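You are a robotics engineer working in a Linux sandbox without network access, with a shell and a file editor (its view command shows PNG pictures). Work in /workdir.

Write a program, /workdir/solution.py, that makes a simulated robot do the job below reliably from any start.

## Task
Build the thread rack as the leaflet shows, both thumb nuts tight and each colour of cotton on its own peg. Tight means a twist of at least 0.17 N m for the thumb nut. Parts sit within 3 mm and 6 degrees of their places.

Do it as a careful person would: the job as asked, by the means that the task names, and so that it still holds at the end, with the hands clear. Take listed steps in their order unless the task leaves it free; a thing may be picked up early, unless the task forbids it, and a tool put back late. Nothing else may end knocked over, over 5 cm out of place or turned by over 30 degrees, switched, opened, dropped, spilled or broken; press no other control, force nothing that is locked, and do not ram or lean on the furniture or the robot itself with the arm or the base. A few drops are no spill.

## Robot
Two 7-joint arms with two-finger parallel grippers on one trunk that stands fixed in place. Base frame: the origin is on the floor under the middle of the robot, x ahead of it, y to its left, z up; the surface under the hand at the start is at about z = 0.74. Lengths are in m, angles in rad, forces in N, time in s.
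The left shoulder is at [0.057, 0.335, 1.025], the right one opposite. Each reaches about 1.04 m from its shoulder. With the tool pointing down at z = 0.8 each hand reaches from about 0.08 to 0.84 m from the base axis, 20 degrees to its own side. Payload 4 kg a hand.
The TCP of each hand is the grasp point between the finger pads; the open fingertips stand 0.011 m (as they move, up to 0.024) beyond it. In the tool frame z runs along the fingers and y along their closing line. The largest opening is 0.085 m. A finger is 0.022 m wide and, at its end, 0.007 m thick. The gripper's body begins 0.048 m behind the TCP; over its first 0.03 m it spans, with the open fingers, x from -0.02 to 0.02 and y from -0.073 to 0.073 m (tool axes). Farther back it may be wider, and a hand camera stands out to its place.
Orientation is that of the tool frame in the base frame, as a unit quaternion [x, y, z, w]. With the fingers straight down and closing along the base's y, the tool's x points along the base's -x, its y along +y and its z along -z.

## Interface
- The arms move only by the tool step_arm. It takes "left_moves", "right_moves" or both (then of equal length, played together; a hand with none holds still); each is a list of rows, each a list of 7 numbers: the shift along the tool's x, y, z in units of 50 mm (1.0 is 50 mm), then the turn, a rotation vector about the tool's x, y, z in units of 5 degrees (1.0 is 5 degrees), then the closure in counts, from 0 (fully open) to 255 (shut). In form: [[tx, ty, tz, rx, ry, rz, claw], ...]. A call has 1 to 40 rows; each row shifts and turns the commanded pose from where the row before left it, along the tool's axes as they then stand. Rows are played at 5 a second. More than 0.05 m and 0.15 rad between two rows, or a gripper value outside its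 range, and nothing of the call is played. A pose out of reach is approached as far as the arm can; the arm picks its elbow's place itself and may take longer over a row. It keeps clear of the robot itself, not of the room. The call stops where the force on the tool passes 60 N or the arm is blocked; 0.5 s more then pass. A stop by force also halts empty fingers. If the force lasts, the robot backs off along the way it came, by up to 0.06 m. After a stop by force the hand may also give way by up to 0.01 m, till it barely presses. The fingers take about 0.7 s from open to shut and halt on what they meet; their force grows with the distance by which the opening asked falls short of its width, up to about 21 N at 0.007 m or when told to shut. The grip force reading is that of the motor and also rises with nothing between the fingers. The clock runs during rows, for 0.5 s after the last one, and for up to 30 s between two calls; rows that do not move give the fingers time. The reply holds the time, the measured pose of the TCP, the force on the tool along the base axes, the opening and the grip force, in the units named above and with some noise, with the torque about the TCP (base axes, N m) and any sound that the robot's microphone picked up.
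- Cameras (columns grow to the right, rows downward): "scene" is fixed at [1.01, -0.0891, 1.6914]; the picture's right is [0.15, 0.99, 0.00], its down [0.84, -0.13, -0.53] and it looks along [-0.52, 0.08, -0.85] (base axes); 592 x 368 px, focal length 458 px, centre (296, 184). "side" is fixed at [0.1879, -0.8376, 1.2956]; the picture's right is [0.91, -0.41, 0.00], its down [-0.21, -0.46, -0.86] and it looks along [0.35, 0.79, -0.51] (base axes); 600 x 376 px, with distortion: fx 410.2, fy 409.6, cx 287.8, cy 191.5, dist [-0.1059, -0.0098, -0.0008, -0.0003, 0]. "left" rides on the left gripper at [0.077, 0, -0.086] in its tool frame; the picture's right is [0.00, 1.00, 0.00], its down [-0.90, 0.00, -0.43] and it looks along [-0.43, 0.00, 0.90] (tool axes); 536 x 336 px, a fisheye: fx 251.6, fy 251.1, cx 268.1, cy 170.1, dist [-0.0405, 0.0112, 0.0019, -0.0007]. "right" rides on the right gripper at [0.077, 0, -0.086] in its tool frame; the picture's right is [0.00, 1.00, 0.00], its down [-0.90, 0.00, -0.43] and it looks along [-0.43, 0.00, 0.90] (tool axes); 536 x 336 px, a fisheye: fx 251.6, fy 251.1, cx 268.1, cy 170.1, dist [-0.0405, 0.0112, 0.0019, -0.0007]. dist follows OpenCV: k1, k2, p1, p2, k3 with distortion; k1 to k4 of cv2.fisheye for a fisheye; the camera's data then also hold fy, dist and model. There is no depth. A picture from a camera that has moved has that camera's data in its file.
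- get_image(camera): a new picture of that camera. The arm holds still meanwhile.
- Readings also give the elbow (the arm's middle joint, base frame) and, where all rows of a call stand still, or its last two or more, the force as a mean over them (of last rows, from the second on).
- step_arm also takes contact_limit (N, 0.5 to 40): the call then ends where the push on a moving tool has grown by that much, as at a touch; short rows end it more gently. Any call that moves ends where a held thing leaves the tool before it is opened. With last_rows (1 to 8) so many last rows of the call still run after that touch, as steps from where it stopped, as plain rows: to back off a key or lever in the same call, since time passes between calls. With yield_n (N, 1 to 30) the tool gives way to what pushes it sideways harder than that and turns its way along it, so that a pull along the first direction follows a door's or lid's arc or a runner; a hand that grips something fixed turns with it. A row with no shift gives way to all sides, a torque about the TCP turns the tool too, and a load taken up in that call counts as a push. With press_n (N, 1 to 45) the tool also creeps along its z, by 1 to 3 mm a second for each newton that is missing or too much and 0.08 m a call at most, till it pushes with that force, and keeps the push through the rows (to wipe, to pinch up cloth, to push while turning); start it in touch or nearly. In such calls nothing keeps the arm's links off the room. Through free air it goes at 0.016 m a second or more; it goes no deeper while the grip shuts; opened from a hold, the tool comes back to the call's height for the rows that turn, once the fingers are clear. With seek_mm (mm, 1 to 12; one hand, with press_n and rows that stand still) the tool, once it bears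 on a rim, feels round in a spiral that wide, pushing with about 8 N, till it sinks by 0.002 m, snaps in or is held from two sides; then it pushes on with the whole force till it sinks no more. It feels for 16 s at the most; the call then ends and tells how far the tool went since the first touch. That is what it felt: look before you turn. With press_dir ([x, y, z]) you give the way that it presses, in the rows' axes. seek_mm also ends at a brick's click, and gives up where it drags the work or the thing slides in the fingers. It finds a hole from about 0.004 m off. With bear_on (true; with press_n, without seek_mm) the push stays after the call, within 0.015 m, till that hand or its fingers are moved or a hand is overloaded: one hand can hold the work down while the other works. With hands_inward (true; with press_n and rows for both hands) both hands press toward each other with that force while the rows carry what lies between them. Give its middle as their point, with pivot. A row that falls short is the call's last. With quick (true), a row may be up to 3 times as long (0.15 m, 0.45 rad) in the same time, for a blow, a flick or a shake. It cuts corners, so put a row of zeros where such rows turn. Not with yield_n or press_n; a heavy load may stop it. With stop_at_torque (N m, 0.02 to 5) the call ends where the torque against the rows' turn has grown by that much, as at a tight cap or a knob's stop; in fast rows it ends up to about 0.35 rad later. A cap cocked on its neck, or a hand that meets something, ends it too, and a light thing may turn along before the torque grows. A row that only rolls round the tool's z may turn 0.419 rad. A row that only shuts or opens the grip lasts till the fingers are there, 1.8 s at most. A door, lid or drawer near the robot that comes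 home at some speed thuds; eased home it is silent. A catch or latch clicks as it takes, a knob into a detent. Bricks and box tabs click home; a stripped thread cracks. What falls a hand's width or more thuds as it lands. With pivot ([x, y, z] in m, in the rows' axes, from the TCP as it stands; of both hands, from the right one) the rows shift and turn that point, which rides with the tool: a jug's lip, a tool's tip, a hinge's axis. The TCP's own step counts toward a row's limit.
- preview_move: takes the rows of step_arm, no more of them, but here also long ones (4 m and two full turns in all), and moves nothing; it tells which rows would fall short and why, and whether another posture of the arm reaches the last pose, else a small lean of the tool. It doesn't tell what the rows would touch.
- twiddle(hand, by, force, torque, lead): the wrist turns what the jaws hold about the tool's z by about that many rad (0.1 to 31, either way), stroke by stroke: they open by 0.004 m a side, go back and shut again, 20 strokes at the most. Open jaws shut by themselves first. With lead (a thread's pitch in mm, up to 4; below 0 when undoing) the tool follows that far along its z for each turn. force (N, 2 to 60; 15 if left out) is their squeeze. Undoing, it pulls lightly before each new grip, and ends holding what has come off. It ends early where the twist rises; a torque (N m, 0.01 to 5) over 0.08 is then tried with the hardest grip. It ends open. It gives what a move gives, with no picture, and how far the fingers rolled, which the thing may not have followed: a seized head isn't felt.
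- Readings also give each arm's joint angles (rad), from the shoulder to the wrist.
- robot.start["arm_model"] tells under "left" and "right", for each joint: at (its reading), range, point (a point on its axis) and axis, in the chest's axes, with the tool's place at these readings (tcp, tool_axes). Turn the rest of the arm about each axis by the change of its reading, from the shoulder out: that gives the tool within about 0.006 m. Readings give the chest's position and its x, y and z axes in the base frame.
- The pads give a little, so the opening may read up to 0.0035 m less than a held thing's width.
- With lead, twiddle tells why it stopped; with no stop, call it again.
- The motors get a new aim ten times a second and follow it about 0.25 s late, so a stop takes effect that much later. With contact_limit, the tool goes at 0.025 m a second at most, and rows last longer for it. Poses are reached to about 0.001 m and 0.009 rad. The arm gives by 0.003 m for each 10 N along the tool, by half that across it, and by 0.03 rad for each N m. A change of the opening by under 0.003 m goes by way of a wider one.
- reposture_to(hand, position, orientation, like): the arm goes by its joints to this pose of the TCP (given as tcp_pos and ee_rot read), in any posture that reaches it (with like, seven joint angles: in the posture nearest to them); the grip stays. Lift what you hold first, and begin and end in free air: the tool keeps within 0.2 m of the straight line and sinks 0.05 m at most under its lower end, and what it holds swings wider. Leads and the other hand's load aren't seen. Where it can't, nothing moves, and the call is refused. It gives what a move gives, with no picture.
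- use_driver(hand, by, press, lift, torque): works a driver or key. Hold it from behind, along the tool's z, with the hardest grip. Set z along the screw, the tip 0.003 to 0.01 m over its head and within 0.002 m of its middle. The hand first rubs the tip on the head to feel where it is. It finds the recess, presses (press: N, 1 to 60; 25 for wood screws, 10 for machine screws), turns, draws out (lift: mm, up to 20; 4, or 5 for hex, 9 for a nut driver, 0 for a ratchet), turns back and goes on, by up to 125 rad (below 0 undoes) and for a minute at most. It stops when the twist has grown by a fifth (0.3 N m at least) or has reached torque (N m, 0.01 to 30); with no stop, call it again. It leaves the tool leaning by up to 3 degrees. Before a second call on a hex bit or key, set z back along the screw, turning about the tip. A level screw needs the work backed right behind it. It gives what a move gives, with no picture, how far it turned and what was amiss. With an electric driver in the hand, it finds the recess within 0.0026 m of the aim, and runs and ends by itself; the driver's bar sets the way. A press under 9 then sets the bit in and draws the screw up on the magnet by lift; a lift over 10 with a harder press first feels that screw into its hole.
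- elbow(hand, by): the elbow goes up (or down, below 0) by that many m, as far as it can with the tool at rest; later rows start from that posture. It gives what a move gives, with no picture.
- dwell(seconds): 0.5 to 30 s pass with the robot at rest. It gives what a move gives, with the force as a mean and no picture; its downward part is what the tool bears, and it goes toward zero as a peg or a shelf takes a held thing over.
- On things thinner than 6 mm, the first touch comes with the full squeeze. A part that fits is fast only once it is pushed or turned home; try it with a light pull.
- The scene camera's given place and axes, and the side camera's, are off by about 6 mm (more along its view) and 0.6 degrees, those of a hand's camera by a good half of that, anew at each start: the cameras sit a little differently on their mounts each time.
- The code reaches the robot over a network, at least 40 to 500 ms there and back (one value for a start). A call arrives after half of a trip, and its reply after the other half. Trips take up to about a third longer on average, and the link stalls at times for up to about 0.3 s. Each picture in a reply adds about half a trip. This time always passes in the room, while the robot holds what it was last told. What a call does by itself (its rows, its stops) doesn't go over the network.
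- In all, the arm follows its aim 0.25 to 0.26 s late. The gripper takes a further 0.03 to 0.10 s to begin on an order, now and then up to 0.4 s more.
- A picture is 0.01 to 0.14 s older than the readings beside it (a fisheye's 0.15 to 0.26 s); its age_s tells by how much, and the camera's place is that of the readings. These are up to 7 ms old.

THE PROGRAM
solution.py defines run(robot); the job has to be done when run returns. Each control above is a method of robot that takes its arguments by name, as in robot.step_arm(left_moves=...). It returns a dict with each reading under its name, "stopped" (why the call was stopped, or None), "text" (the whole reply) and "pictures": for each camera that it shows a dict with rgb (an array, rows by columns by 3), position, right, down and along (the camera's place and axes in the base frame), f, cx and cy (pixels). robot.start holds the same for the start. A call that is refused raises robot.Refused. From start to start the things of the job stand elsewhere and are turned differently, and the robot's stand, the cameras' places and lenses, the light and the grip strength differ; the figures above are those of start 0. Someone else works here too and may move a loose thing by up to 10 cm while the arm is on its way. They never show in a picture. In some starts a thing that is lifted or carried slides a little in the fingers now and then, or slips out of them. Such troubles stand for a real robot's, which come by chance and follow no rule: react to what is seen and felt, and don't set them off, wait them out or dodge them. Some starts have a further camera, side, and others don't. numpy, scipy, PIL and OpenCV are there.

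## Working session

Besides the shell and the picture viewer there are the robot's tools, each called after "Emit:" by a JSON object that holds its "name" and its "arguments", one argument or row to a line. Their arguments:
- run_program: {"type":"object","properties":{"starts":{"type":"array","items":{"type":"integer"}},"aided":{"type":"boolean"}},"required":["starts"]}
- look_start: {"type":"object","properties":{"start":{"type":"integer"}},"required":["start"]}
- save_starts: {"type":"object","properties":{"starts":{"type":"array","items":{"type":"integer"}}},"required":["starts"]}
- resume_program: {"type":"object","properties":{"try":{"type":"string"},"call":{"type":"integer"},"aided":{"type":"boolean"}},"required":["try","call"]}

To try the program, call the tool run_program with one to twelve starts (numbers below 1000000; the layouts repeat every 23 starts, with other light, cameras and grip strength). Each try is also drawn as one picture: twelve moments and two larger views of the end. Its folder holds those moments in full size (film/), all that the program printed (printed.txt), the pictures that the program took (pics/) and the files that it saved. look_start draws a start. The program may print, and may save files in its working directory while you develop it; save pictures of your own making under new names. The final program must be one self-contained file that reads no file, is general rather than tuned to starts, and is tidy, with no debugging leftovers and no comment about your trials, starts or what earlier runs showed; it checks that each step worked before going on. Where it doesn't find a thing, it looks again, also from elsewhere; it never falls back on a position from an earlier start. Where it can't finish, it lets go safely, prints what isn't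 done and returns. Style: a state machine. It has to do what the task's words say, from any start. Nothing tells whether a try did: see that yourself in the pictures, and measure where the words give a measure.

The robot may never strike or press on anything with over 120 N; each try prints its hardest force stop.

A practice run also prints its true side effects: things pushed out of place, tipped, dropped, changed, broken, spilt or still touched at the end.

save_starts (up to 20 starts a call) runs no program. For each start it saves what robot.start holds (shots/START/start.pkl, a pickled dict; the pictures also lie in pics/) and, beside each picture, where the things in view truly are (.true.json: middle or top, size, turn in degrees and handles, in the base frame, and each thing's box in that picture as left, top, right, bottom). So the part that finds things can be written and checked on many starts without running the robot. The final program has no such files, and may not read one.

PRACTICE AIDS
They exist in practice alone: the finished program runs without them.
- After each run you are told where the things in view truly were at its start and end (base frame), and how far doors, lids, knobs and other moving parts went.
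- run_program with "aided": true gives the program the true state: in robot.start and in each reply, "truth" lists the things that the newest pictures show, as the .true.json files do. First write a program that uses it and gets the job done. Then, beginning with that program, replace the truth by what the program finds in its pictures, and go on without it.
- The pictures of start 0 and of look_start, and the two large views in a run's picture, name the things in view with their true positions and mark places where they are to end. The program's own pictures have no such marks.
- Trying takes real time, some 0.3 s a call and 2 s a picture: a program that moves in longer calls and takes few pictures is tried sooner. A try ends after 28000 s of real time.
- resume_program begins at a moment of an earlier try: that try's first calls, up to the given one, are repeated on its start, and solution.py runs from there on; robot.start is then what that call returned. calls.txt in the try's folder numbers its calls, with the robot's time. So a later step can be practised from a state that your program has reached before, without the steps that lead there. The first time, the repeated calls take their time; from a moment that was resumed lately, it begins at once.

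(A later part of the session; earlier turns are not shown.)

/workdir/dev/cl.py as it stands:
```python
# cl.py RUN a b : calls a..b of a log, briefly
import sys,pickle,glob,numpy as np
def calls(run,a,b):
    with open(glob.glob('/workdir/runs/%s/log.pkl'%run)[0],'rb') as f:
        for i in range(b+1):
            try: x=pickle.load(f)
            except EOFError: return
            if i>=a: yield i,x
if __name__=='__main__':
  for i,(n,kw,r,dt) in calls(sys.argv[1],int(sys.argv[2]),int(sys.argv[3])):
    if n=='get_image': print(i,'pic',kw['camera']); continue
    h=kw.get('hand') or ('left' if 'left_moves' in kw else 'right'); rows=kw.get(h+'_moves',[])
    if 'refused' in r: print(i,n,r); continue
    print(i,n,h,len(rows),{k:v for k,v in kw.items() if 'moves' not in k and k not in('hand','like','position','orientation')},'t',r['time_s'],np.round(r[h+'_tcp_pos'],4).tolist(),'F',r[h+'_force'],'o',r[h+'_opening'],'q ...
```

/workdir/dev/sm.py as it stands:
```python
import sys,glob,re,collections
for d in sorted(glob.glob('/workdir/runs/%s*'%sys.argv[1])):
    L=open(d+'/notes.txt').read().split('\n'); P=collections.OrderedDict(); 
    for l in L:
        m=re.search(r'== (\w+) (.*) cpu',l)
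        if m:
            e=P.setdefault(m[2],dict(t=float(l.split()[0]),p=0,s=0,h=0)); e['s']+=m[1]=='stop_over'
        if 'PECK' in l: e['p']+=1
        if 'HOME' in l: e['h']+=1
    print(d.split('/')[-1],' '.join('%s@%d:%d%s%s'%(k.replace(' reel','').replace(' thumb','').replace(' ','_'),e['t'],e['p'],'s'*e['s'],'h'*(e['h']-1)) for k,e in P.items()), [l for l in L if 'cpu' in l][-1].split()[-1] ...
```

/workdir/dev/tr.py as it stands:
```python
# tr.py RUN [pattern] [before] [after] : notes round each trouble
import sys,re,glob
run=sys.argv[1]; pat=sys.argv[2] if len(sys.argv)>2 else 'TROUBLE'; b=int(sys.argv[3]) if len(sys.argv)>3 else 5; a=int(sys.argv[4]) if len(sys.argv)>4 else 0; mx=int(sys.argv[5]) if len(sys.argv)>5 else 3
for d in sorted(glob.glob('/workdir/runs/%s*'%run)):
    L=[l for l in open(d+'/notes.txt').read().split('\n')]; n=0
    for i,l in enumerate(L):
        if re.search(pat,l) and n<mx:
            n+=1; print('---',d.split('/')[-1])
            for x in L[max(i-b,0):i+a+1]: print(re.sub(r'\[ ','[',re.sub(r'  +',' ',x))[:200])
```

```bash
cd /workdir; ls runs/020_start34 | head -20; python3 dev/sm.py 020 | cut -c1-520; python3 dev/tr.py 020_start34 TROUBLE 22 3 1
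```

```text
calls.txt
film
film.png
log.pkl
notes.txt
pics
printed.txt
solution.py
states.pkl
020_start25 base@0:0 left_side@192:2 right_side@247:2 bottom_rail@291:2 middle_rail@358:2 top_rail@393:2 white@432:1 grey@475:1 brown@509:1 black@544:1 green@577:2 teal@614:1 blue@650:1 purple@699:1 red@738:1 orange@770:1 yellow@806:1 pink@841:2 tie_bar@882:2 left_nut@946:1 right_nut@1119:1 78cpu
020_start26 base@0:0 left_side@169:4hh right_side@291:2 bottom_rail@327:2 middle_rail@379:2 top_rail@415:2 white@623:1 grey@656:1 brown@686:1 black@714:2 green@748:1 teal@780:1 blue@812:1 purple@848:1 red@879:1 orange@909:1 yellow@940:1 pink@974:1 tie_bar@1015:2 left_nut@1081:1 right_nut@1211:2 84cpu
020_start27 base@0:0 left_side@231:2 right_side@277:2s bottom_rail@406:2 middle_rail@469:2 top_rail@508:2 white@548:1 grey@583:1 brown@620:1 black@658:1 green@697:1 teal@732:1 blue@769:1 purple@805:1 red@844:1 orange@889:1 yellow@926:1 pink@971:1 tie_bar@1023:2 left_nut@1090:1s right_nut@1433:0 186cpu
020_start28 base@0:0 left_side@209:2 right_side@270:2 bottom_rail@314:2 middle_rail@376:2 top_rail@417:2 white@467:1 grey@502:1 brown@538:1 black@573:1 green@610:1 teal@654:1 blue@708:1 purple@746:1 red@797:1 orange@832:1 yellow@868:1 pink@912:2 tie_bar@965:2 left_nut@1035:1 right_nut@1211:1s 86cpu
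020_start30 base@0:0 left_side@160:2 right_side@217:2 bottom_rail@255:2 middle_rail@304:2 top_rail@334:2 white@365:1 grey@395:1 brown@423:1 black@454:1 green@485:1 teal@513:1 blue@541:1 purple@573:1 red@605:1 orange@635:1 yellow@667:1 pink@703:1 tie_bar@738:2 left_nut@792:1 right_nut@929:1 80cpu
020_start33 base@0:0 left_side@187:8h right_side@257:2 bottom_rail@295:2 middle_rail@344:2 top_rail@378:2 white@409:1 grey@441:2 brown@475:1 black@505:1 green@539:1 teal@569:1 blue@600:5 purple@648:2 red@684:1 orange@715:1 yellow@747:1 pink@776:1 tie_bar@807:2 left_nut@865:1 right_nut@1017:2 85cpu
020_start34 base@0:0 left_side@181:3s right_side@293:2s bottom_rail@384:0 52cpu
020_start36 base@0:0 left_side@175:2 right_side@228:2s bottom_rail@314:2 middle_rail@364:2 top_rail@396:2 white@427:1 grey@456:1 brown@496:1 black@527:1 green@557:2 teal@594:1 blue@630:1 purple@671:1 red@700:1 orange@731:1 yellow@760:1 pink@790:1 tie_bar@832:2 left_nut@884:1 right_nut@1060:1 90cpu
020_start37 base@0:0 left_side@255:2 right_side@311:2 bottom_rail@356:2 middle_rail@416:2 top_rail@468:2 white@519:1 grey@556:1 brown@592:1 black@633:1 green@669:1 teal@708:2 blue@751:1 purple@789:1 red@824:1 orange@866:2 yellow@910:1 pink@951:1 tie_bar@1006:2 left_nut@1068:18 459cpu
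020_start38 base@0:0 left_side@199:4 right_side@268:2 bottom_rail@314:2 middle_rail@383:2 top_rail@421:2 white@460:1 grey@503:1 brown@539:1 black@573:1 green@631:1 teal@665:1 blue@701:1 purple@742:1 red@789:1 orange@839:1 yellow@887:2 pink@927:1 tie_bar@965:2 left_nut@1036:1 right_nut@1186:2 84cpu
020_start43 base@0:0 left_side@171:2 right_side@219:2 bottom_rail@260:2 middle_rail@310:2 top_rail@344:2 white@387:1 grey@415:1 brown@445:1 black@479:1 green@507:1 teal@537:1 blue@572:1 purple@608:1 red@643:1 orange@673:1 yellow@705:1 pink@748:1 tie_bar@796:2 left_nut@848:1 right_nut@986:1 82cpu
020_start62 base@0:0 left_side@251:2ss right_side@655:0 245cpu
--- 020_start34
 377.2 c194 p73 hold side firm 0.69 72 [0.3 0.3 0. -0. 0. 0.1] loose 0.69 70 [-0.7 0.3 0.5 0.1 1. 0.1]
 377.2 c194 p73 locate 0.69 568 [-0.3 -0.1 0. -0. 0. -0. ]
 377.2 c194 p73 PECK right side 1 [0. -0.5] -> [0.6 0.2 3.9 0.6 0.2 4.3] free [-1. 0.9 -1.5]
 379.4 c196 p74 hold side firm 0.70 72 [0.3 0.3 0. 0. 0. 0.1] loose 0.69 71 [-0.1 0.3 0.2 0.1 0.4 0.2]
 379.4 c196 p74 locate 0.67 520 [0.3 0.3 0. -0. 0. 0.1]
 379.4 c196 p74 HOME right side [0.1 -0.2 -0.2 0.4 -0.2 0.4] [-0.4 1.8 4.5]
 379.4 c196 p74 == check right side cpu 36
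 384.9 c200 p75 locate 0.71 410 [0.4 -0.2 0. -0. 0. -0.1]
 384.9 c200 p75 refit right side 0.69 126 [0.2 0.1 0. -0. 0.1 0.1] off [0.3 0.1 0. 0.1 0.1 0. ]
 384.9 c200 p75 astray 0.69 [0.3 -0.3 1. 0.1 -0.3 0.4]
 384.9 c200 p75 == choose right side cpu 36
 384.9 c200 p75 == inspect bottom rail cpu 36
 402.7 c212 p81 locate 0.64 2949 [0.2 -0.2 -0. 0. 0. 0. ]
 402.7 c212 p81 refit left side 0.67 871 [0.5 -0.1 0. -0. -0.1 0. ] off [0.7 -0.1 0. 0.7 -0.1 0. ]
 402.7 c212 p81 astray 0.68 [0.8 -0.2 0.3 0.9 -0.2 0.3]
 402.7 c212 p81 refit right side 0.68 757 [-0. -0.2 0. 0. -0. -0.1] off [0.1 -0.1 -0. 0.2 -0.1 0. ]
 402.7 c212 p81 astray 0.68 [0.2 0.3 -0.4 0.3 0.3 0.5]
 402.7 c212 p81 == choose bottom rail cpu 37
 402.7 c212 p81 == plan bottom rail cpu 37
 402.7 c212 p81 plan bottom rail right 7.73 pitch 30.00 grip [-22. -10.4 42.9] from [858.6 -215.5 775. ] stop None
 402.7 c212 p81 == pick bottom rail cpu 39
 410.9 c213 p81 afresh right [-2.3 0.5 -1.6 1.4 -2.6 -1.8 2.6]
 412.0 c215 p81 TROUBLE reposture_to was refused: it found no way there; nothing moved
 412.0 c215 p81 == choose bottom rail cpu 39
 412.0 c215 p81 == plan bottom rail cpu 39
 412.0 c215 p81 plan bottom rail right 7.73 pitch 30.00 grip [-22. -10.4 42.9] from [858.6 -215.5 775. ] stop None
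```

```bash
cd /workdir; grep -vE "refit|locate" runs/020_start62/notes.txt | sed 's/  */ /g' | cut -c1-190 | head -120
```

```text
 0.0 c0 p0 == unfold base cpu 1
 21.4 c4 p0 == look_round base cpu 1
 59.9 c26 p10 == survey base cpu 9
 217.3 c107 p50 confirm side 0.61 0.61 667 [-0.1 -0.1 -0. 0. -0. 0.1]
 217.3 c107 p50 confirm side 0.63 0.63 796 [-0. -0.1 0. -0. 0. 0. ]
 217.3 c107 p50 found rail 3 [(0.81, [924, -120, 775], 0), (0.8, [775, -174, 775], 0), (0.79, [873, -160, 775], 0)]
 217.3 c107 p50 found tie bar 1 [(0.65, [569, 447, 757], 6)]
 217.3 c107 p50 found reel 12 [(0.65, [558, -22, 760], 0), (0.62, [412, 410, 760], 0), (0.6, [401, 291, 776], 0), (0.59, [339, 187, 760], 0), (0.59, [545, 30, 760], 0), (0.59, [499, 57, 760]
 217.3 c107 p50 tumbled [(0.62, 764, 0), (0.62, 764, 0), (0.63, 764, 2)] [563.4 241.5 764.8]
 217.3 c107 p50 tumbled [(0.6, 764, 0), (0.6, 764, 0), (0.62, 763, 1)] [630.7 302.3 763.8]
 217.3 c107 p50 found thumb nut 2 [(0.62, [563, 241, 764], 0), (0.6, [630, 302, 764], 0)]
 217.3 c107 p50 == look_closer base cpu 29
 251.0 c115 p54 confirm side 0.61 0.61 667 [-0. 0. -0. -0. -0. 0.]
 251.0 c115 p54 confirm side 0.63 0.63 796 [ 0. -0. 0. -0. 0. 0.]
 251.0 c115 p54 confirm rail 0.79 0.79 557 [-0.1 0. 0. 0. -0. 0. ]
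 251.0 c115 p54 confirm rail 0.80 0.80 662 [ 0. 0.1 0. 0. -0. 0. ]
 251.0 c115 p54 confirm rail 0.76 0.76 573 [-0.1 -0. 0. 0. -0. 0. ]
 251.0 c115 p54 confirm reel 0.66 0.66 404 [ 0. 0. 0. 0. 0. -0.]
 251.0 c115 p54 confirm reel 0.63 0.63 395 [ 0.2 -0.1 0. -0. -0. -0. ]
 251.0 c115 p54 confirm reel 0.61 0.61 319 [ 0.2 -0.2 0. -0. 0. 0. ]
 251.0 c115 p54 confirm reel 0.59 0.58 414 [ 0. -0.1 0. 0. 0. 0. ]
 251.0 c115 p54 confirm reel 0.57 0.57 396 [-0. -0. 0. 0. 0. 0.]
 251.0 c115 p54 confirm reel 0.62 0.62 372 [ 0.2 -0. 0. 0. 0. -0. ]
 251.0 c115 p54 confirm reel 0.58 0.58 361 [ 0.2 -0.1 -0. -0. -0. -0. ]
 251.0 c115 p54 confirm reel 0.58 0.58 397 [-0.1 -0.1 0. 0. 0. 0. ]
 251.0 c115 p54 confirm reel 0.60 0.60 300 [ 0.3 0.2 -0. 0. 0. -0. ]
 251.0 c115 p54 confirm reel 0.55 0.55 400 [ 0.2 -0.1 0. 0. 0. -0. ]
 251.0 c115 p54 confirm reel 0.50 0.50 363 [-0.1 -0.4 0. -0. -0. -0. ]
 251.0 c115 p54 confirm thumb nut 0.62 0.62 133 [ 0. -0.1 0. -0. -0. -0. ]
 251.0 c115 p54 confirm thumb nut 0.57 0.57 155 [ 0.1 0.1 -0. -0. 0. -0. ]
 251.0 c115 p54 found tie bar 1 [(0.65, [569, 447, 757], 6)]
 251.0 c115 p54 found reel 1 [(0.5, [297, 297, 760], 0)]
 251.0 c115 p54 == choose base cpu 41
 251.0 c115 p54 == plan left side cpu 41
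 251.0 c115 p54 plan left side right 7.21 pitch 75.25 grip [ 13.8 78. 138.7] from [973.1 -81.3 836.3] stop [653.9 -71.6 740. ]
 251.0 c115 p54 == pick left side cpu 46
 280.5 c119 p55 confirm side 0.52 0.53 78 [-0.2 -0.5 -0. 0. 0. -0.1]
 285.4 c121 p55 down None [-0.7 0.6 -0.1 -0. -0.1 0.2] [ 0.5 0.1 -0.3]
 286.8 c122 p55 shut 24.10 [-0. 0.3 0. ]
 289.3 c124 p56 hold side firm 0.57 95 [ 0.5 -0.1 0.4 0.1 -0.1 0.2] loose 0.58 97 [ 0.7 -0.1 0.2 -0. -0.3 0.3]
 289.3 c124 p56 == stop_over left side cpu 47
 295.1 c127 p57 hold side firm 0.55 97 [ 0.4 -0.1 0.5 0.1 -0. 0.2] loose 0.54 95 [ 0.4 -0.1 0.5 0.1 0. 0.2]
 297.7 c128 p57 lower stopped in row 6 (right hand): [-0. -0.9 25.4 -0.1 -0.3 0. ] [-1.6 -0.1 -0.2] [-3. 0. 2.]
 303.1 c132 p58 confirm side 0.16 0.18 74 [-1. 2.1 0. -0. -0. 0.6]
 303.1 c132 p58 TROUBLE the side is not where it was
 303.1 c132 p58 == search_near left side cpu 47
 321.6 c146 p65 found side 1 []
 321.6 c146 p65 == search_all left side cpu 55
 412.2 c203 p93 found side 1 [(0.42, [329, 169, 832], 7)]
 412.2 c203 p93 == choose left side cpu 82
 412.2 c203 p93 == plan left side cpu 82
 412.2 c203 p93 plan left side left 1.95 pitch 7.91 grip [ -0. 78. 150.7] from [329.9 169.9 832.7] stop None
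 412.2 c203 p93 == pick left side cpu 82
 444.4 c206 p94 confirm side 0.17 0.18 134 [-0.3 0.2 0. 0. -0. -0. ]
 444.4 c206 p94 TROUBLE the side is not where it was
 444.4 c206 p94 == search_near left side cpu 83
 465.0 c220 p101 found side 1 []
 465.0 c220 p101 == search_all left side cpu 88
 557.4 c277 p129 found side 1 []
 557.4 c277 p129 == choose left side cpu 114
 557.4 c277 p129 == plan left side cpu 114
 557.4 c277 p129 plan left side right 10.12 pitch 85.21 grip [ 14.8 71.7 136.4] from [1017.7 -45.7 836.3] stop [456.3 225.4 756. ]
 557.4 c277 p129 == pick left side cpu 117
 590.9 c280 p130 confirm side 0.45 0.46 85 [-0.3 -0.1 -0. -0. 0. 0.4]
 596.2 c282 p130 down None [-0.3 0.8 0.7 -0. 0.1 0. ] [ 0.5 -0.3 0.3]
 597.5 c283 p130 shut 25.60 [-0.3 -0.2 0.1]
 599.9 c285 p131 hold side firm 0.52 83 [ 0. 0.1 -0.4 0.2 -0. 0. ] loose 0.53 84 [-0.4 0.2 -0.4 0.4 -0.4 0. ]
 599.9 c285 p131 == stop_over left side cpu 117
 606.9 c288 p132 hold side firm 0.50 83 [ 0.1 0.1 -0.2 0.2 0. 0.1] loose 0.53 83 [-0.6 0.3 0.3 0.3 0.4 0. ]
 610.6 c289 p132 lower stopped in row 11 (right hand) [ 0.1 -0.3 7.5 0.2 -0.2 -0.2] [ 0. 0. -0.9] [ 1. -2. 0.]
 616.0 c293 p133 confirm side 0.42 0.46 85 [ 1.2 -0.1 -0. 0. 0. 0.1]
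 616.0 c293 p133 == plan left side cpu 117
 616.0 c293 p133 plan left side right 1.46 pitch 30.00 grip [-0. 14.6 91.7] from [457.5 225.3 846.5] stop None
 616.0 c293 p133 == pick left side cpu 117
 623.0 c296 p134 confirm side 0.56 0.56 130 [ 0.9 2. 0. 0. 0. -0.8]
 626.5 c297 p134 down None [-0.6 -0. 0.3 0.1 -0. -0.1] [-0.2 0.1 0.5]
 628.0 c298 p134 shut 10.00 [-0. -0. 0.2]
 630.4 c300 p135 hold side firm 0.47 98 [ 0.1 0.2 0. 0.2 -0.1 0.2] loose 0.47 99 [ 0.1 0.3 -0.2 0.3 -0.4 0.1]
 630.4 c300 p135 == place left side cpu 117
 635.4 c303 p136 hold side firm 0.56 97 [-0.3 0.3 -0.2 0.1 -0. 0.1] loose 0.58 99 [-0.4 0.3 0.2 0.1 -0.3 0. ]
 638.1 c305 p137 hold side firm 0.59 98 [-0.3 0.2 -0.2 0. -0. 0. ] loose 0.60 99 [-0.4 0.2 0.1 0.1 -0.3 0. ]
 644.3 c308 p138 hold side firm 0.58 98 [-0.3 0.2 -0.2 0. -0. 0. ] loose 0.58 99 [-0.3 0.2 0.1 0.1 -0.3 0. ]
 644.3 c308 p138 PECK left side 0 [ 0. -3.] -> [ 0.5 -2.2 3.8 -0.4 -2. 12.8] free [-0.7 0.1 -1.4]
 649.0 c311 p139 hold side firm 0.56 98 [-0.2 0.2 -0.1 0. -0. 0.1] loose 0.56 104 [-0.6 0.2 0.5 0. -0.5 0. ]
 649.0 c311 p139 PECK left side 1 [0. 0.5] -> [ 0.5 0.5 3.8 -0. 0.5 4. ] free [-1.6 0.6 0.5]
 651.6 c313 p140 hold side firm 0.56 96 [-0.2 0.3 -0.1 0. -0. 0. ] loose 0.55 98 [-0.4 0.3 0.3 0.1 -0.4 0. ]
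 651.6 c313 p140 HOME left side [ 0.6 0.3 -0.1 0.2 0.3 -0. ] [-2.8 -2.5 0.6]
 651.6 c313 p140 == check left side cpu 118
 655.8 c316 p141 astray 0.67 [ 0.3 0.3 -0.5 0.7 0.3 -1. ]
 655.8 c316 p141 == choose left side cpu 118
 655.8 c316 p141 == plan right side cpu 118
 655.8 c316 p141 TROUBLE no right side is in sight
 655.8 c316 p141 == search_all right side cpu 118
 659.9 c317 p141 not there right [-172.2 229.6 -56.4 16.1 32.2 -19.9] [ 0.2 1.3 -1.7 0.8 -1.5 -1.3 3.1]
 662.2 c319 p141 not there right [-170.5 227.7 -56.3 15.9 31.8 -19.9] [ 0.2 1.3 -1.7 0.8 -1.5 -1.3 3.1]
 662.2 c319 p141 afresh right [ 0.2 1.3 -1.7 0.8 -1.5 -1.3 3.1]
 664.4 c321 p141 not there right [-169.4 223.8 -49.1 16.2 31.3 -20.1] [ 0.2 1.3 -1.8 0.8 -1.5 -1.3 3.1]
 666.8 c323 p141 not there right [-166.4 220.7 -49.4 16.2 31.5 -20. ] [ 0.2 1.2 -1.7 0.8 -1.6 -1.3 3.1]
 666.8 c323 p141 visit the right hand did not reach its goal
 748.8 c378 p168 found side 1 [(0.46, [343, 157, 837], 8)]
 748.8 c378 p168 == choose right side cpu 144
 748.8 c378 p168 == plan right side cpu 144
 748.8 c378 p168 plan right side right 2.37 pitch 42.03 grip [-0. 18.4 79.6] from [343.7 157.5 837.8] stop None
 748.8 c378 p168 == pick right side cpu 144
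 776.9 c379 p168 afresh right [-2.3 0.7 -1.9 1.4 -2.4 -1.9 2.4]
 778.1 c381 p168 TROUBLE reposture_to was refused: it found no way there; nothing moved
 778.1 c381 p168 == choose right side cpu 144
 778.1 c381 p168 == plan right side cpu 144
 778.1 c381 p168 plan right side right 2.37 pitch 42.03 grip [-0. 18.4 79.6] from [343.7 157.5 837.8] stop None
 778.1 c381 p168 == pick right side cpu 144
 778.1 c381 p168 afresh right [-2.3 0.7 -1.9 1.4 -2.4 -1.9 2.4]
 779.9 c383 p168 TROUBLE reposture_to was refused: it found no way there; nothing moved
 779.9 c383 p168 == choose right side cpu 144
 779.9 c383 p168 == plan right side cpu 144
 779.9 c383 p168 plan right side right 2.37 pitch 42.03 grip [-0. 18.4 79.6] from [343.7 157.5 837.8] stop None
 779.9 c383 p168 == pick right side cpu 144
 779.9 c383 p168 afresh right [-2.2 0.7 -1.9 1.4 -2.5 -1.9 2.4]
 781.7 c385 p168 TROUBLE reposture_to was refused: it found no way there; nothing moved
 781.7 c385 p168 == choose right side cpu 144
 781.7 c385 p168 == plan right side cpu 144
```

```bash
cd /workdir; python3 dev/cl.py 020_start62 124 133 -t | cut -c1-420; ls runs/020_start62/pics | sed -n 50,62p; ls runs/020_start62/film; cat mont.py; cat src/60_grasps.py
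```

```text
124 pic right
125 step_arm right 10 {} t 292.8 [0.7232, -0.1384, 0.9699] F [-0.3, -0.8, -0.1] o 0.0241 q [-0.73, 1.3, -1.29, 1.81, 0.07, -0.22, 1.23]  |
126 step_arm right 7 {} t 295.1 [0.6994, -0.1354, 0.9187] F [-0.3, -0.3, -0.3] o 0.0241 q [-0.74, 1.41, -1.26, 1.89, 0.16, -0.31, 1.26]  |
127 pic right
128 step_arm right 23 {'contact_limit': 2.5} t 297.7 [0.6989, -0.137, 0.9045] F [-1.6, -0.1, -0.2] o 0.0241 q [-0.74, 1.44, -1.25, 1.89, 0.19, -0.32, 1.27] stopped in row 6 (right hand): the force on the tool changed by as much as was asked; the commanded pose now l |stopped in row 6 (right hand): the force on the tool changed by as much as was asked; the commanded pose now lies on the row's line, as far along as the
129 step_arm right 1 {} t 299.0 [0.6997, -0.1365, 0.9046] F [0.2, -1.4, 0.5] o 0.0328 q [-0.74, 1.44, -1.25, 1.89, 0.19, -0.32, 1.27]  |
130 step_arm right 7 {} t 301.2 [0.6994, -0.1363, 0.9441] F [0.7, 0.2, 1.0] o 0.0334 q [-0.74, 1.34, -1.27, 1.89, 0.13, -0.29, 1.22]  |heard: thud
131 step_arm right 5 {} t 303.1 [0.6991, -0.1365, 0.9699] F [0.0, 0.7, 0.0] o 0.0328 q [-0.75, 1.28, -1.29, 1.89, 0.1, -0.27, 1.19]  |heard: thud, thud
132 pic right
133 step_arm right 12 {} t 307.0 [0.6559, -0.0721, 1.0431] F [0.0, -0.7, 0.7] o 0.0328 q [0.54, 0.65, 0.15, 1.0, 0.03, 1.24, -0.44]  |
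062_right.png
065_right.json
065_right.png
067_right.json
067_right.png
069_right.json
069_right.png
072_right.json
072_right.png
076_left.json
076_left.png
078_left.json
078_left.png
00_0s.png
01_47s.png
02_84s.png
03_124s.png
04_189s.png
05_272s.png
06_375s.png
07_501s.png
08_692s.png
09_965s.png
10_1083s.png
11_1235s.png
import sys,cv2,glob,numpy as np
# mont.py out cols scale files...
out=sys.argv[1];cols=int(sys.argv[2]);s=float(sys.argv[3]);fs=sys.argv[4:]
ims=[]
for f in fs:
    im=cv2.imread(f); im=cv2.resize(im,(int(536*s),int(336*s)),interpolation=cv2.INTER_CUBIC if s>1 else cv2.INTER_AREA)
    cv2.putText(im,f.split('/')[-1][:-4],(3,14),0,0.5,(0,255,255),1); ims.append(im)
while len(ims)%cols: ims.append(np.zeros_like(ims[0]))
cv2.imwrite(out,np.vstack([np.hstack(ims[i:i+cols]) for i in range(0,len(ims),cols)]))


# ---------------------------------------------------------------- choosing grasps

HOVER = 0.04


@dataclass
class Grips:
    """Ways to hold a shape: the tool's poses in its axes, the jaws (shut on it, and open round it) and their costs."""
    poses: np.ndarray
    jaws: np.ndarray
    costs: np.ndarray

    def __getitem__(self, chosen):
        return Grips(self.poses[chosen], self.jaws[chosen], self.costs[chosen])


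def pinches(shape, closing, width, faces, anchors, pitches, depths, asides=(0,), weight=0.1, extra=0, marks=()):
    """Holds across a pair of faces: the anchor lies so deep in the pads and so far aside of their middle.

    A hold costs more for a short bite, for a long lever, and for each of the marks that the camera does not show.
    """
    tip, sideways = fingertip(width * MM), np.cross(closing, -Z)
    face = np.vstack([apply(solid.pose, list(itertools.product(*[Shape.spread(half, 1.5 * MM) for half in solid.half])))
                      for solid in faces])
    hand = hand_balls(int(width + 12))
    for anchor, pitch, depth, aside in itertools.product(anchors, pitches, depths, asides):
        pose = frame_zx(np.array(anchor) * MM, -Z, sideways) @ turn(np.radians(pitch) * Y) \
            @ frame((aside * MM, 0, depth * MM - tip))
        local = (apply(inverse(pose), face + error * MM * sideways) for error in (-2, 2))
        patches = [points[(np.abs(points[:, 0]) < 10.5 * MM) & (np.abs(points[:, 2] - tip + 0.016) < 0.015)]
                   for points in local]
        bite = min(np.minimum(tip - patch[:, 2], 11 * MM - np.abs(patch[:, 0])).max(initial=0) for patch in patches)
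        if bite < 3 * MM or shape.body.distance(np.c_[apply(pose, hand[:, :3]), hand[:, 3]]).min() < 3 * MM:
            continue
        if shape.body.distance(as_balls(apply(pose, MOUNT[None, :3, 3]))).min() < 0.04:
            continue
        spread = max(min(np.sqrt(patch.var(axis=0).sum()) for patch in patches), 0.1 * MM)
        lever = np.linalg.norm((apply(pose, patches[0].mean(axis=0)) - shape.core.mean(axis=0))[:2])
        if lever * weight < 25 * spread:
            cost = 6 * MM / spread + lever * (weight / 11 / spread + 8) + 3 * np.exp((3 * MM - bite) / (2 * MM))
            sights = [unit(apply(inverse(pose @ MOUNT), mark)) for mark in marks]
            cost += sum(1.5 * (sight[1] < -0.52) for sight in sights)
            yield pose, np.array([width, max(width + 9, 24)]) * MM, cost + extra
            if width > 20 and shape is not SIDE:
                yield pose, np.array([width, width + 4.5]) * MM, cost + extra + 0.4


@functools.lru_cache(maxsize=None)
def grips_of(shape):
    def pitches(most):
        return range(-most, most + 1, 15)

    def plank(length, width, top, marks=()):
        return pinches(shape, Y, width, [box((-length, length), (0, 0), (0, top))],
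                       [(x, 0, top / 2) for x in (0, -22, 22, -44, 44, -70, 70)], pitches(60), range(-10, 7, 2),
                       weight=0.6, marks=marks)

    if shape is REEL:
        holds = pinches(REEL, Y, 26, [box((0, 0), (0, 0), (0, 40))], [(0, 0, 28)], pitches(120), (1, 5, 9, 14), (-5, 0, 5))
    elif shape is NUT:
        holds = pinches(NUT, Y, 26, [box((0, 0), (0, 0), NUT_HEAD)], [(0, 0, 12)], pitches(180)[1:], (0, 2, 4, 6, 9),
                        (-8.5, -7, -3.5, 0, 3.5, 7, 8.5))
    elif shape is RAIL:
        holds = list(plank(110, 34, RAIL_TOP))
        for closing, x in itertools.product((X, Y), PEGS[1:3]):
            holds += pinches(RAIL, closing, 5.6, [box((x, x), (0, 0), (RAIL_TOP, PEG_TOP - 3))], [(x, 0, 25)],
                             pitches(75), (4, 9), weight=0.6, extra=4)
    elif shape is BAR:
        holds = plank(114, 22, BAR_TOP, [np.array([x, 0, BAR_TOP]) * MM for x in (-SLOT_X, SLOT_X)])
    else:
        plates = [Solid(solid.pose, solid.half * [0, 1, 1]) for solid in SIDE.solids if not solid.round]
        anchors = [(0, -78, 24), (0, -55, 24), (0, -26, 46), (0, 0, 46), (0, 10, 52), (0, 26, 72), (0, 78, 60), (0, 78, 140)]
        post = [box((-5, 5), (78, 78), (104, 160))]
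        holds = [hold for way in (-1, 1) for hold in (
            *pinches(SIDE, way * X, 10, plates, anchors, pitches(90), (2, 7, 14), weight=1.3),
            *pinches(SIDE, way * Y, 24, post, [(0, 78, 135)], pitches(135), (-6, -3, 0, 3, 10), weight=2.0))]
        for way, skew in itertools.product((-1, 1), np.radians([-23, 23])):
            holds += pinches(SIDE, way * heading(np.pi / 2 + skew), round(24 * np.cos(skew) + 10 * abs(np.sin(skew))), post,
                             [(0, 78, 135)], (-85, -75, -60, 60, 75, 85), (8, 14), weight=2.0, extra=2 + 3 * abs(skew))
    return Grips(*(np.array(column) for column in zip(*holds)))


def backed_off(poses, by=HOVER):
    """The poses drawn back as nearly upward as the plane of the pads allows."""
    closing, poses = poses[..., :3, 1], poses.copy()
    poses[..., :3, 3] += by * unit(Z - closing[..., 2:] * closing)
    return poses


def awkwardness(hand, poses):
    """What it costs to work at the poses: the arm's strain, and the tool's lean."""
    flat = poses.reshape(-1, 4, 4)
    upward = flat[:, 2, :3]
    lean = 0.8 * (1 + upward[:, 2]) + 0.6 * np.maximum(-upward[:, 0], 0) + np.abs(upward[:, 1])
    cost = np.maximum(hand.strain(flat), hand.strain(backed_off(flat))) + lean
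    return np.where(np.abs(upward[:, 1]) < 0.7, cost, np.inf).reshape(poses.shape[:-2])


def crowding(gaps):
    return np.where(gaps > MM, 3 * np.exp(-np.abs(gaps) / (2.5 * MM)) + 0.5 * np.exp(-np.abs(gaps) / 0.015), np.inf)


class Options:
    """The poses with which a hand could hold a thing at one place; their costs are made exact only as needed."""

    def __init__(self, hand, thing, pose, grips):
        self.hand, self.grips, self.obstacles = hand, grips, hand.obstacles(thing)
        self.poses = pose @ thing.shape.symmetries @ grips.poses[:, None]
        self.awkward = awkwardness(hand, self.poses)
        for failed in (pose for owner, pose in hand.rig.shunned if owner is hand):
            unlike = self.poses - failed
            self.awkward += 4 * np.exp(-np.sum((unlike[..., :2, 3] / 0.03) ** 2, axis=-1)
                                       - np.sum((unlike[..., :3, :3] / 0.6) ** 2, axis=(-1, -2)))
        self.cost, self.exact = self.awkward.copy(), np.isinf(self.awkward)
        self.weigh(*np.nonzero(~self.exact), whole=False)

    def weigh(self, rows, columns, whole):
        spreads = self.grips.jaws[rows, 1]
        for spread in np.unique(spreads):
            chosen = rows[spreads == spread], columns[spreads == spread]
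            poses, body = self.poses[chosen], self.hand.body(spread)
            if whole:
                gaps = np.min([*self.hand.clearance(poses, body, self.obstacles),
                               *self.hand.clearance(backed_off(poses, HOVER / 2), body, self.obstacles)], axis=0)
                for lift in LIFTS[:7:2]:
                    above = self.hand.raised(backed_off(poses), lift)
                    gaps = np.minimum(gaps, self.hand.clearance(above, body, self.obstacles)[0])
            else:
                tips = body[(body[:, 2] > body[:, 2].max() - 1e-6)]
                gaps = np.minimum(*self.hand.clearance(poses, tips, self.obstacles))
            self.cost[chosen] = self.awkward[chosen] + crowding(gaps)
            self.exact[chosen] = whole | np.isinf(self.cost[chosen])

    def refine(self, rows):
        columns = np.argsort(self.cost[rows], axis=1)[:, :4]
        rows = np.broadcast_to(rows[:, None], columns.shape)
        vague = ~self.exact[rows, columns]
        self.weigh(rows[vague], columns[vague], whole=True)

    def best(self, row):
        return self.poses[row, self.cost[row].argmin()]


def agree(*options, count=1):
    """The cheapest grips that suit all the options: their indices and their costs."""
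    while True:
        total = options[0].grips.costs + sum(option.cost.min(axis=1) for option in options)
        order = np.argsort(total)[:count + 15]
        order = order[np.isfinite(total[order])]
        best = order[:count]
        if all(option.exact[best, option.cost[best].argmin(axis=1)].all() for option in options):
            return best, total[best]
        for option in options:
            option.refine(order)


@dataclass
class Move:
    """One carry of a thing: to its place in the rack, or to a stop on the way where it is taken anew."""
    cost: float
    hand: Hand
    thing: Thing
    grasp: np.ndarray
    jaws: np.ndarray
    stop: np.ndarray = None


def carry(hand, thing, start, goal, grips):
    """The best way to carry the thing from one pose to another in one hold, or None."""
    taking, leaving = Options(hand, thing, start, grips), Options(hand, thing, goal, grips)
    for row, cost in zip(*agree(taking, leaving)):
        return Move(cost + 0.5 * hand.is_parked, hand, thing, taking.best(row), grips.jaws[row])
    return None


def cheapest(moves):
    return min((move for move in moves if move), key=lambda move: move.cost, default=None)


def resting_places(rig, thing):
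    """Poses in which the thing could be set down, well supported and clear of the others; a plank may bridge a gap."""
    shape, others = thing.shape, [other for other in rig.things if other is not thing]
    solids = Solids([solid for other in others for solid in other.solids])
    poses = []
    for rest in lying(shape, UPRIGHT + ON_EDGE * (shape is NUT), LEVELS):
        rest = shifted(rest, -apply(rest, shape.middle) * [1, 1, 0])
        level = apply(rest, shape.corners)[:, 2].min()
        outline = apply(rest, shape.edges[:, :3]) * [1, 1, 0]
        outline = outline[spread_out(outline, 24, 5 * MM)]
        outline = np.vstack([outline + 8 * MM * unit(outline), 0 * Z])
        turns = shape.turns if rest[2, 2] > 0.9 else 1
        for yaw in yaw_of(rig.area.pose) + np.arange(0, 2 * np.pi / turns - 0.01, np.pi / 6):
            places = np.array([level_frame(point * [1, 1, 0], yaw) for point in raster(rig.area, 0.025)])
            ground = (outline @ places[:, :3, :3].transpose(0, 2, 1) + places[:, None, :3, 3]).reshape(-1, 3)
            borne = rig.on_table(ground) if level < TABLE + MM else solids.distance(as_balls(ground + (level - MM) * Z), MM) < 0
            clear = solids.distance(np.c_[ground + (level + 6 * MM) * Z, np.full(len(ground), 5 * MM)], MM) > 0
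            borne, clear = borne.reshape(len(places), -1), clear.reshape(len(places), -1)
            poses += list(places[(borne.mean(axis=1) > (0.8 if shape in (RAIL, BAR) else 0.99)) & clear.all(axis=1)] @ rest)
    return np.array(poses).reshape(-1, 4, 4)


def ease(hand, thing, places, grips):
    """For each place about the least cost of holding the thing there in one of the grips."""
    result = np.full(len(places), np.inf)
    if not len(grips.costs):
        return result
    shape, obstacles, body = thing.shape, hand.obstacles(thing), hand.body(np.median(grips.jaws[:, 1]))
    holds, is_tip = shape.symmetries[::2 if shape.turns > 2 else 1] @ grips.poses[:, None], body[:, 2] > -0.02
    for index, place in enumerate(places):
        poses = place @ holds
        floor = np.where(is_tip, apply(place, shape.corners)[:, 2].min(), TABLE)
        spare = np.min(poses[..., 2, :3] @ body[:, :3].T - body[:, 3] - floor, axis=-1) + poses[..., 2, 3]
        rows, columns = np.nonzero(spare > MM)
        poses = poses[rows, columns]
        cost = awkwardness(hand, poses) + grips.costs[rows]
        best = np.argsort(cost)[:min(12, np.isfinite(cost).sum()):2]
        if len(best):
            result[index] = np.min(cost[best] + crowding(hand.clearance(poses[best], body, obstacles)[0]))
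    return result


def workable(hand, thing, pose):
    """A choice of the grips that work at this pose."""
    grips = grips_of(thing.shape)
    rows, _ = agree(Options(hand, thing, pose, grips), count=150)
    return grips[rows]


def by_way_of_a_stop(rig, thing, goal):
    """The best first move where the thing has to be set down and taken anew, or None."""
    taking, leaving = ({hand: grips for hand in rig.hands for grips in [workable(hand, thing, pose)] if len(grips.costs)}
                       for pose in (thing.pose, goal))
    if not taking or not leaving:
        return None
    everywhere = resting_places(rig, thing)
    remoteness = np.linalg.norm(everywhere[:, :3, 3] - rig.all(BASE)[0].centre, axis=1)
    everywhere = everywhere[np.argsort(remoteness * np.random.default_rng(0).random(len(everywhere)))]
    moves = []
    for batch in range(0, min(len(everywhere), 1200), 300):
        places = everywhere[batch:batch + 300]
        promise = np.zeros(len(places))
        for choice, most in ((taking, np.inf), (leaving, 30)):
            hopeful = np.isfinite(promise)
            promise[hopeful] += np.minimum(np.min([ease(hand, thing, places[hopeful], grips[::1 + len(grips.costs) // 50])
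                                                 for hand, grips in choice.items()], axis=0), most)
        for place in places[np.argsort(promise)[:min(10, np.isfinite(promise).sum())]]:
            first, second = (cheapest(carry(hand, thing, start, end, grips) for hand, grips in choice.items())
                             for choice, start, end in ((taking, thing.pose, place), (leaving, place, goal)))
            if first:
                first.stop = place
                first.cost += second.cost if second else 30 + 10 * tilt_of(place)
                moves.append(first)
        if any(move.cost < 30 for move in moves):
            break
    return cheapest(moves)


def plan(rig, things, goals):
    """The best first move toward the first goal, or None; the things that are left must serve the later goals."""
    moves = [[cheapest(carry(hand, thing, thing.pose, goal, grips_of(thing.shape)) for hand in rig.hands) for thing in things]
             for goal in goals[:len(things)]]
    costs = np.array([[move.cost if move else 50 for move in row] for row in moves])
    costs[1:] = np.minimum(costs[1:], 15)
    direct = moves[0][linear_sum_assignment(costs)[1][0]]
    if direct and direct.cost < 11:
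        return direct
    return cheapest([direct, *(by_way_of_a_stop(rig, thing, goals[0]) for thing in things)])
```

View /workdir/runs/020_start62/film.png

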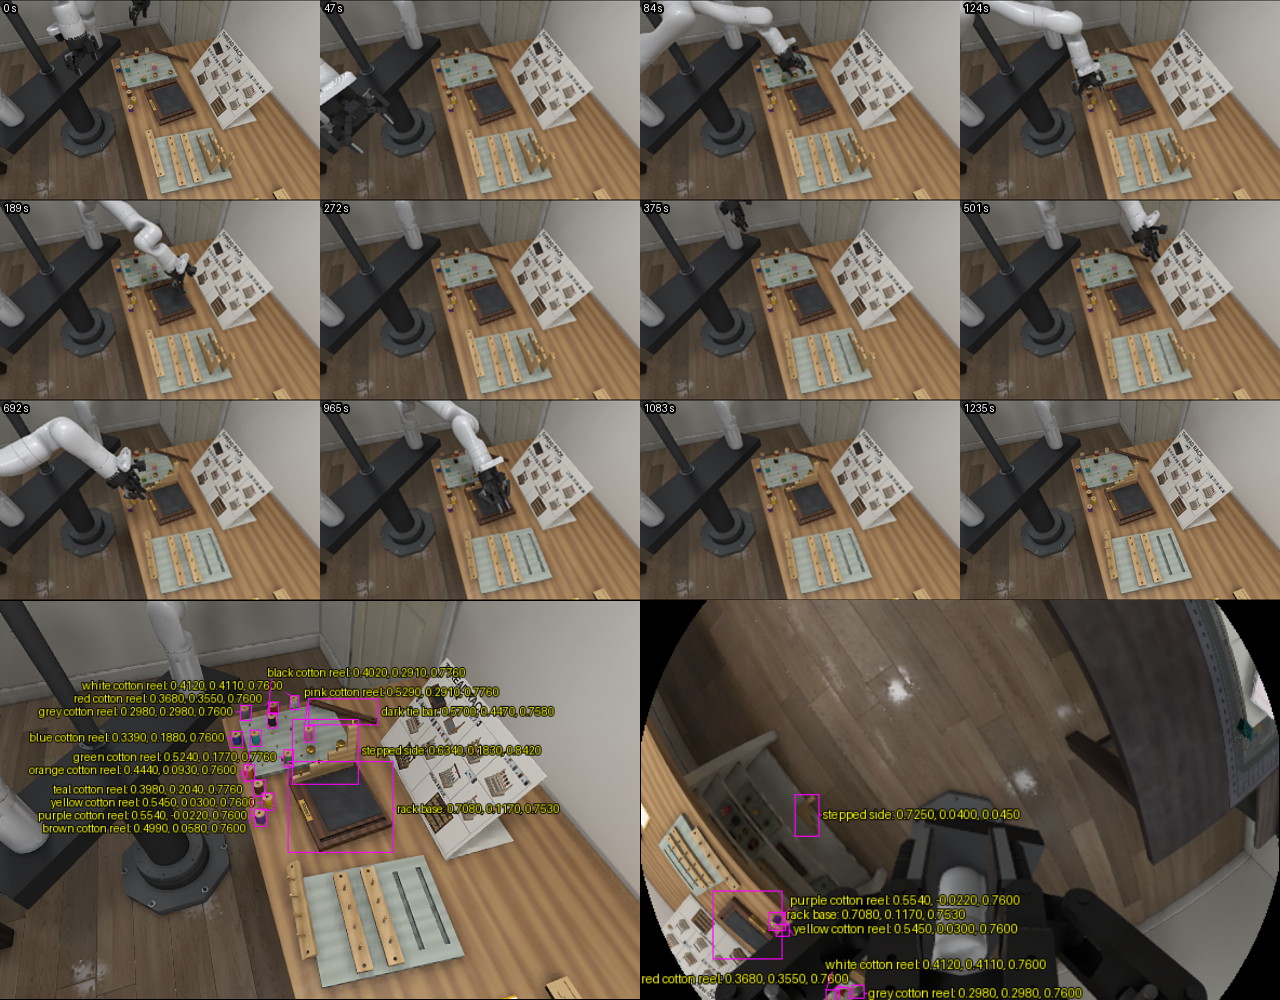

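```bash
cd /workdir; python3 mont.py v/a.png 2 1.2 runs/020_start62/pics/127_right.png runs/020_start62/pics/132_right.png 2>&1 | tail -1; ls runs/020_start62/pics | grep -E "^1[23].*png" | head; cat > dev/rp.py <<'E'
import sys,glob,numpy as np
from cl import calls
for d in sorted(glob.glob('/workdir/runs/%s*'%sys.argv[1])):
    run=d.split('/')[-1]; last={}; n=0
    for i,(nm,kw,r,dt) in calls(run,0,5000):
        if nm=='reposture_to':
            h=kw['hand']; q=np.round(last.get(h+'_joint angles',[0]),1)
            if i>5 or q[-2]<0 or 'refused' in r:
                n+=1
                if n<4: print(run,i,h,'from',q.tolist(),np.round(last[h+'_tcp_pos'],2).tolist(),'to',np.round(kw['position'],2).tolist(),np.round(kw['like'],1).tolist(),'REFUSED' if 'refused' in r else (np.round(r[h+'_joint angles'],1).tolist(),round(r['time_s']-last['time_s'],1)))
        if nm!='get_image' and 'refused' not in r: last=r
E
cd dev; timeout 550 python3 rp.py 020 | head -40;  timeout 550 python3 rp.py 019 | head -40
```

```text
120_left.png
122_left.png
124_left.png
127_left.png
129_left.png
131_left.png
134_left.png
136_left.png
138_left.png
020_start27 1077 right from [1.0, 1.3, 2.3, 1.4, 1.6, -1.9, -3.1] [0.6, -0.15, 1.04] to [0.14, -0.68, 1.15] [-1.4, 0.1, 0.0, 1.4, 0.0, 1.6, 0.0] ([-1.3, 0.1, 0.1, 1.4, -0.0, 1.6, 0.0], 14.4)
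020_start28 222 left from [-0.5, 0.6, -1.2, 1.4, 0.5, 0.8, 0.1] [0.67, 0.09, 1.15] to [0.14, 0.68, 1.15] [-1.4, 0.1, -0.0, 1.4, -0.0, 1.6, 0.0] ([-1.4, 0.1, -0.0, 1.4, 0.0, 1.6, -0.0], 5.4)
020_start28 351 left from [1.7, 1.0, 1.8, 2.1, 1.1, -0.5, -1.9] [0.62, 0.12, 1.15] to [0.14, 0.68, 1.15] [-1.4, 0.1, -0.0, 1.4, -0.0, 1.6, 0.0] ([-1.3, 0.1, 0.1, 1.4, -0.0, 1.6, 0.0], 10.1)
020_start34 215 right from [-2.3, 0.5, -1.6, 1.4, -2.6, -1.8, 2.6] [0.14, -0.68, 1.15] to [0.14, -0.68, 1.15] [-1.4, 0.1, -0.0, 1.4, -0.0, 1.6, 0.0] REFUSED
020_start34 217 right from [-2.3, 0.5, -1.6, 1.4, -2.6, -1.8, 2.6] [0.14, -0.68, 1.16] to [0.14, -0.68, 1.15] [-1.4, 0.1, -0.0, 1.4, -0.0, 1.6, 0.0] REFUSED
020_start34 219 right from [-2.3, 0.5, -1.6, 1.4, -2.6, -1.8, 2.6] [0.14, -0.68, 1.16] to [0.14, -0.68, 1.15] [-1.4, 0.1, -0.0, 1.4, -0.0, 1.6, 0.0] REFUSED
020_start37 214 left from [-0.4, 0.2, -0.7, 1.6, -0.3, 0.6, 0.7] [0.59, 0.1, 1.15] to [0.14, 0.68, 1.15] [-1.4, 0.1, 0.0, 1.4, -0.0, 1.6, 0.0] ([-1.3, 0.1, 0.1, 1.4, -0.0, 1.6, 0.0], 4.0)
020_start37 240 left from [-0.6, 0.5, -1.1, 1.5, 0.2, 0.7, 0.3] [0.64, 0.12, 1.15] to [0.14, 0.68, 1.15] [-1.4, 0.1, 0.0, 1.4, -0.0, 1.6, 0.0] ([-1.4, 0.1, -0.0, 1.4, -0.0, 1.6, 0.0], 4.5)
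020_start43 215 left from [-0.4, 0.4, -0.8, 1.4, -0.1, 0.7, 0.6] [0.65, 0.12, 1.15] to [0.14, 0.68, 1.15] [-1.4, 0.1, 0.0, 1.4, 0.0, 1.6, 0.0] ([-1.3, 0.1, 0.1, 1.4, -0.0, 1.6, 0.0], 3.7)
020_start62 381 right from [-2.3, 0.7, -1.9, 1.4, -2.4, -1.9, 2.4] [0.14, -0.68, 1.15] to [0.14, -0.68, 1.15] [-1.4, 0.1, -0.0, 1.4, 0.0, 1.6, 0.0] REFUSED
020_start62 383 right from [-2.2, 0.7, -1.9, 1.4, -2.4, -1.9, 2.4] [0.14, -0.68, 1.15] to [0.14, -0.68, 1.15] [-1.4, 0.1, -0.0, 1.4, 0.0, 1.6, 0.0] REFUSED
020_start62 385 right from [-2.2, 0.7, -1.9, 1.4, -2.4, -1.9, 2.4] [0.14, -0.68, 1.15] to [0.14, -0.68, 1.15] [-1.4, 0.1, -0.0, 1.4, 0.0, 1.6, 0.0] REFUSED
019_start40 378 left from [1.4, 0.3, -0.6, 1.5, 0.8, 1.7, 0.9] [0.18, -0.06, 1.15] to [0.14, 0.68, 1.15] [-1.4, 0.1, -0.0, 1.4, 0.0, 1.6, 0.0] ([-1.3, 0.1, 0.1, 1.4, -0.0, 1.6, 0.0], 7.6)
019_start42 468 left from [0.8, 0.7, -1.0, 1.3, 1.6, 0.9, -1.4] [0.39, -0.36, 1.15] to [0.14, 0.68, 1.15] [-1.4, 0.1, -0.0, 1.4, 0.0, 1.6, 0.0] ([-1.3, 0.1, 0.1, 1.4, -0.0, 1.6, 0.0], 7.4)
```

```bash
cd /workdir; python3 dev/tr.py 020 "not there" 2 1 3 | head -70
```

```text
--- 020_start25
 432.0 c239 p96 plan white reel left 1.96 pitch 0.00 grip [0. -0. 38.2] from [451.4 -13.6 760. ] stop None
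 432.0 c239 p96 == pick white reel cpu 34
 440.0 c240 p96 not there right [-3.7 -1.9 -6.8 -0.1 0.1 -0.1] [-1.5 0.1 -0.1 1.4 0. 1.6 -0. ]
 448.4 c244 p97 confirm white reel 0.51 0.51 103 [-0.4 0.1 -0. 0. 0. 0. ]
--- 020_start27
1997.3 c1013 p399 TROUBLE no way was found to carry the right thumb nut
1997.3 c1013 p399 == search_all right thumb nut cpu 170
2039.5 c1032 p407 not there right [32.7 -19.2 11.9 -17.3 -14.6 9.3] [0.6 1.3 1.3 0.8 1.6 -0.9 -3.1]
2041.8 c1034 p407 not there right [31.9 -18.5 12. -16.9 -14.2 9.5] [0.6 1.3 1.3 0.8 1.6 -0.9 -3.1]
--- 020_start27
1997.3 c1013 p399 == search_all right thumb nut cpu 170
2039.5 c1032 p407 not there right [32.7 -19.2 11.9 -17.3 -14.6 9.3] [0.6 1.3 1.3 0.8 1.6 -0.9 -3.1]
2041.8 c1034 p407 not there right [31.9 -18.5 12. -16.9 -14.2 9.5] [0.6 1.3 1.3 0.8 1.6 -0.9 -3.1]
2041.8 c1034 p407 afresh right [0.6 1.3 1.3 0.8 1.6 -0.9 -3.1]
--- 020_start27
2041.8 c1034 p407 not there right [31.9 -18.5 12. -16.9 -14.2 9.5] [0.6 1.3 1.3 0.8 1.6 -0.9 -3.1]
2041.8 c1034 p407 afresh right [0.6 1.3 1.3 0.8 1.6 -0.9 -3.1]
2044.2 c1036 p407 not there right [30. -18.6 22.6 -16.4 -14.3 9.4] [0.6 1.3 1.3 0.8 1.6 -1. -3.1]
2046.6 c1038 p407 not there right [28.4 -18.2 22.1 -16.4 -14.3 9.4] [0.6 1.2 1.3 0.8 1.6 -0.9 -3.1]
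--- 020_start28
 0.0 c0 p0 == unfold base cpu 1
 19.8 c4 p0 == look_round base cpu 1
 52.5 c24 p9 not there right [3.5 -4.8 1. 0.3 -0.2 0.2] [-0.6 -0.3 -0.4 1.8 -0.2 1.1 0.3]
 57.8 c27 p10 not there right [-4.6 3.8 1.3 -0.2 0. -0.3] [-1.2 0.1 0.2 1.4 -0. 1.6 0. ]
--- 020_start28
 19.8 c4 p0 == look_round base cpu 1
 52.5 c24 p9 not there right [3.5 -4.8 1. 0.3 -0.2 0.2] [-0.6 -0.3 -0.4 1.8 -0.2 1.1 0.3]
 57.8 c27 p10 not there right [-4.6 3.8 1.3 -0.2 0. -0.3] [-1.2 0.1 0.2 1.4 -0. 1.6 0. ]
 59.0 c28 p10 == survey base cpu 8
--- 020_start28
 57.8 c27 p10 not there right [-4.6 3.8 1.3 -0.2 0. -0.3] [-1.2 0.1 0.2 1.4 -0. 1.6 0. ]
 59.0 c28 p10 == survey base cpu 8
 71.9 c29 p10 not there right [-2.5 7.7 -3.7 0. 0.5 0.3] [0.7 0.8 -0.2 1.2 0.8 0.8 -1.3]
 76.4 c32 p11 not there right [0.7 -4.8 3.8 -0. -0.2 0.1] [0.3 1. -0.4 0.9 0.2 1.1 -1.6]
--- 020_start34
 293.4 c155 p63 plan right side right 7.18 pitch 75.43 grip [13.8 78. 138.7] from [955.5 -146. 836.5] stop [520.7 272.1 756. ]
 293.4 c155 p63 == pick right side cpu 35
 302.8 c156 p63 not there left [-5.4 -0.8 -5.3 -0.1 -0.4 0.2] [-2. 0.2 -0.7 1.4 0.1 1.6 -0.1]
 311.6 c160 p64 confirm side 0.50 0.50 71 [-0.1 -0.1 -0. 0. 0. 0.2]
--- 020_start36
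 0.0 c0 p0 == unfold base cpu 1
 19.8 c4 p0 == look_round base cpu 1
 48.1 c24 p9 not there right [0. -5.9 -1.3 0. 0. -0. ] [-0.6 -0.3 -0.4 1.8 -0.2 1.1 0.2]
 52.5 c27 p10 == survey base cpu 8
--- 020_start62
 655.8 c316 p141 TROUBLE no right side is in sight
 655.8 c316 p141 == search_all right side cpu 118
 659.9 c317 p141 not there right [-172.2 229.6 -56.4 16.1 32.2 -19.9] [0.2 1.3 -1.7 0.8 -1.5 -1.3 3.1]
 662.2 c319 p141 not there right [-170.5 227.7 -56.3 15.9 31.8 -19.9] [0.2 1.3 -1.7 0.8 -1.5 -1.3 3.1]
--- 020_start62
 655.8 c316 p141 == search_all right side cpu 118
 659.9 c317 p141 not there right [-172.2 229.6 -56.4 16.1 32.2 -19.9] [0.2 1.3 -1.7 0.8 -1.5 -1.3 3.1]
 662.2 c319 p141 not there right [-170.5 227.7 -56.3 15.9 31.8 -19.9] [0.2 1.3 -1.7 0.8 -1.5 -1.3 3.1]
 662.2 c319 p141 afresh right [0.2 1.3 -1.7 0.8 -1.5 -1.3 3.1]
--- 020_start62
 662.2 c319 p141 not there right [-170.5 227.7 -56.3 15.9 31.8 -19.9] [0.2 1.3 -1.7 0.8 -1.5 -1.3 3.1]
 662.2 c319 p141 afresh right [0.2 1.3 -1.7 0.8 -1.5 -1.3 3.1]
 664.4 c321 p141 not there right [-169.4 223.8 -49.1 16.2 31.3 -20.1] [0.2 1.3 -1.8 0.8 -1.5 -1.3 3.1]
 666.8 c323 p141 not there right [-166.4 220.7 -49.4 16.2 31.5 -20. ] [0.2 1.2 -1.7 0.8 -1.6 -1.3 3.1]
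```

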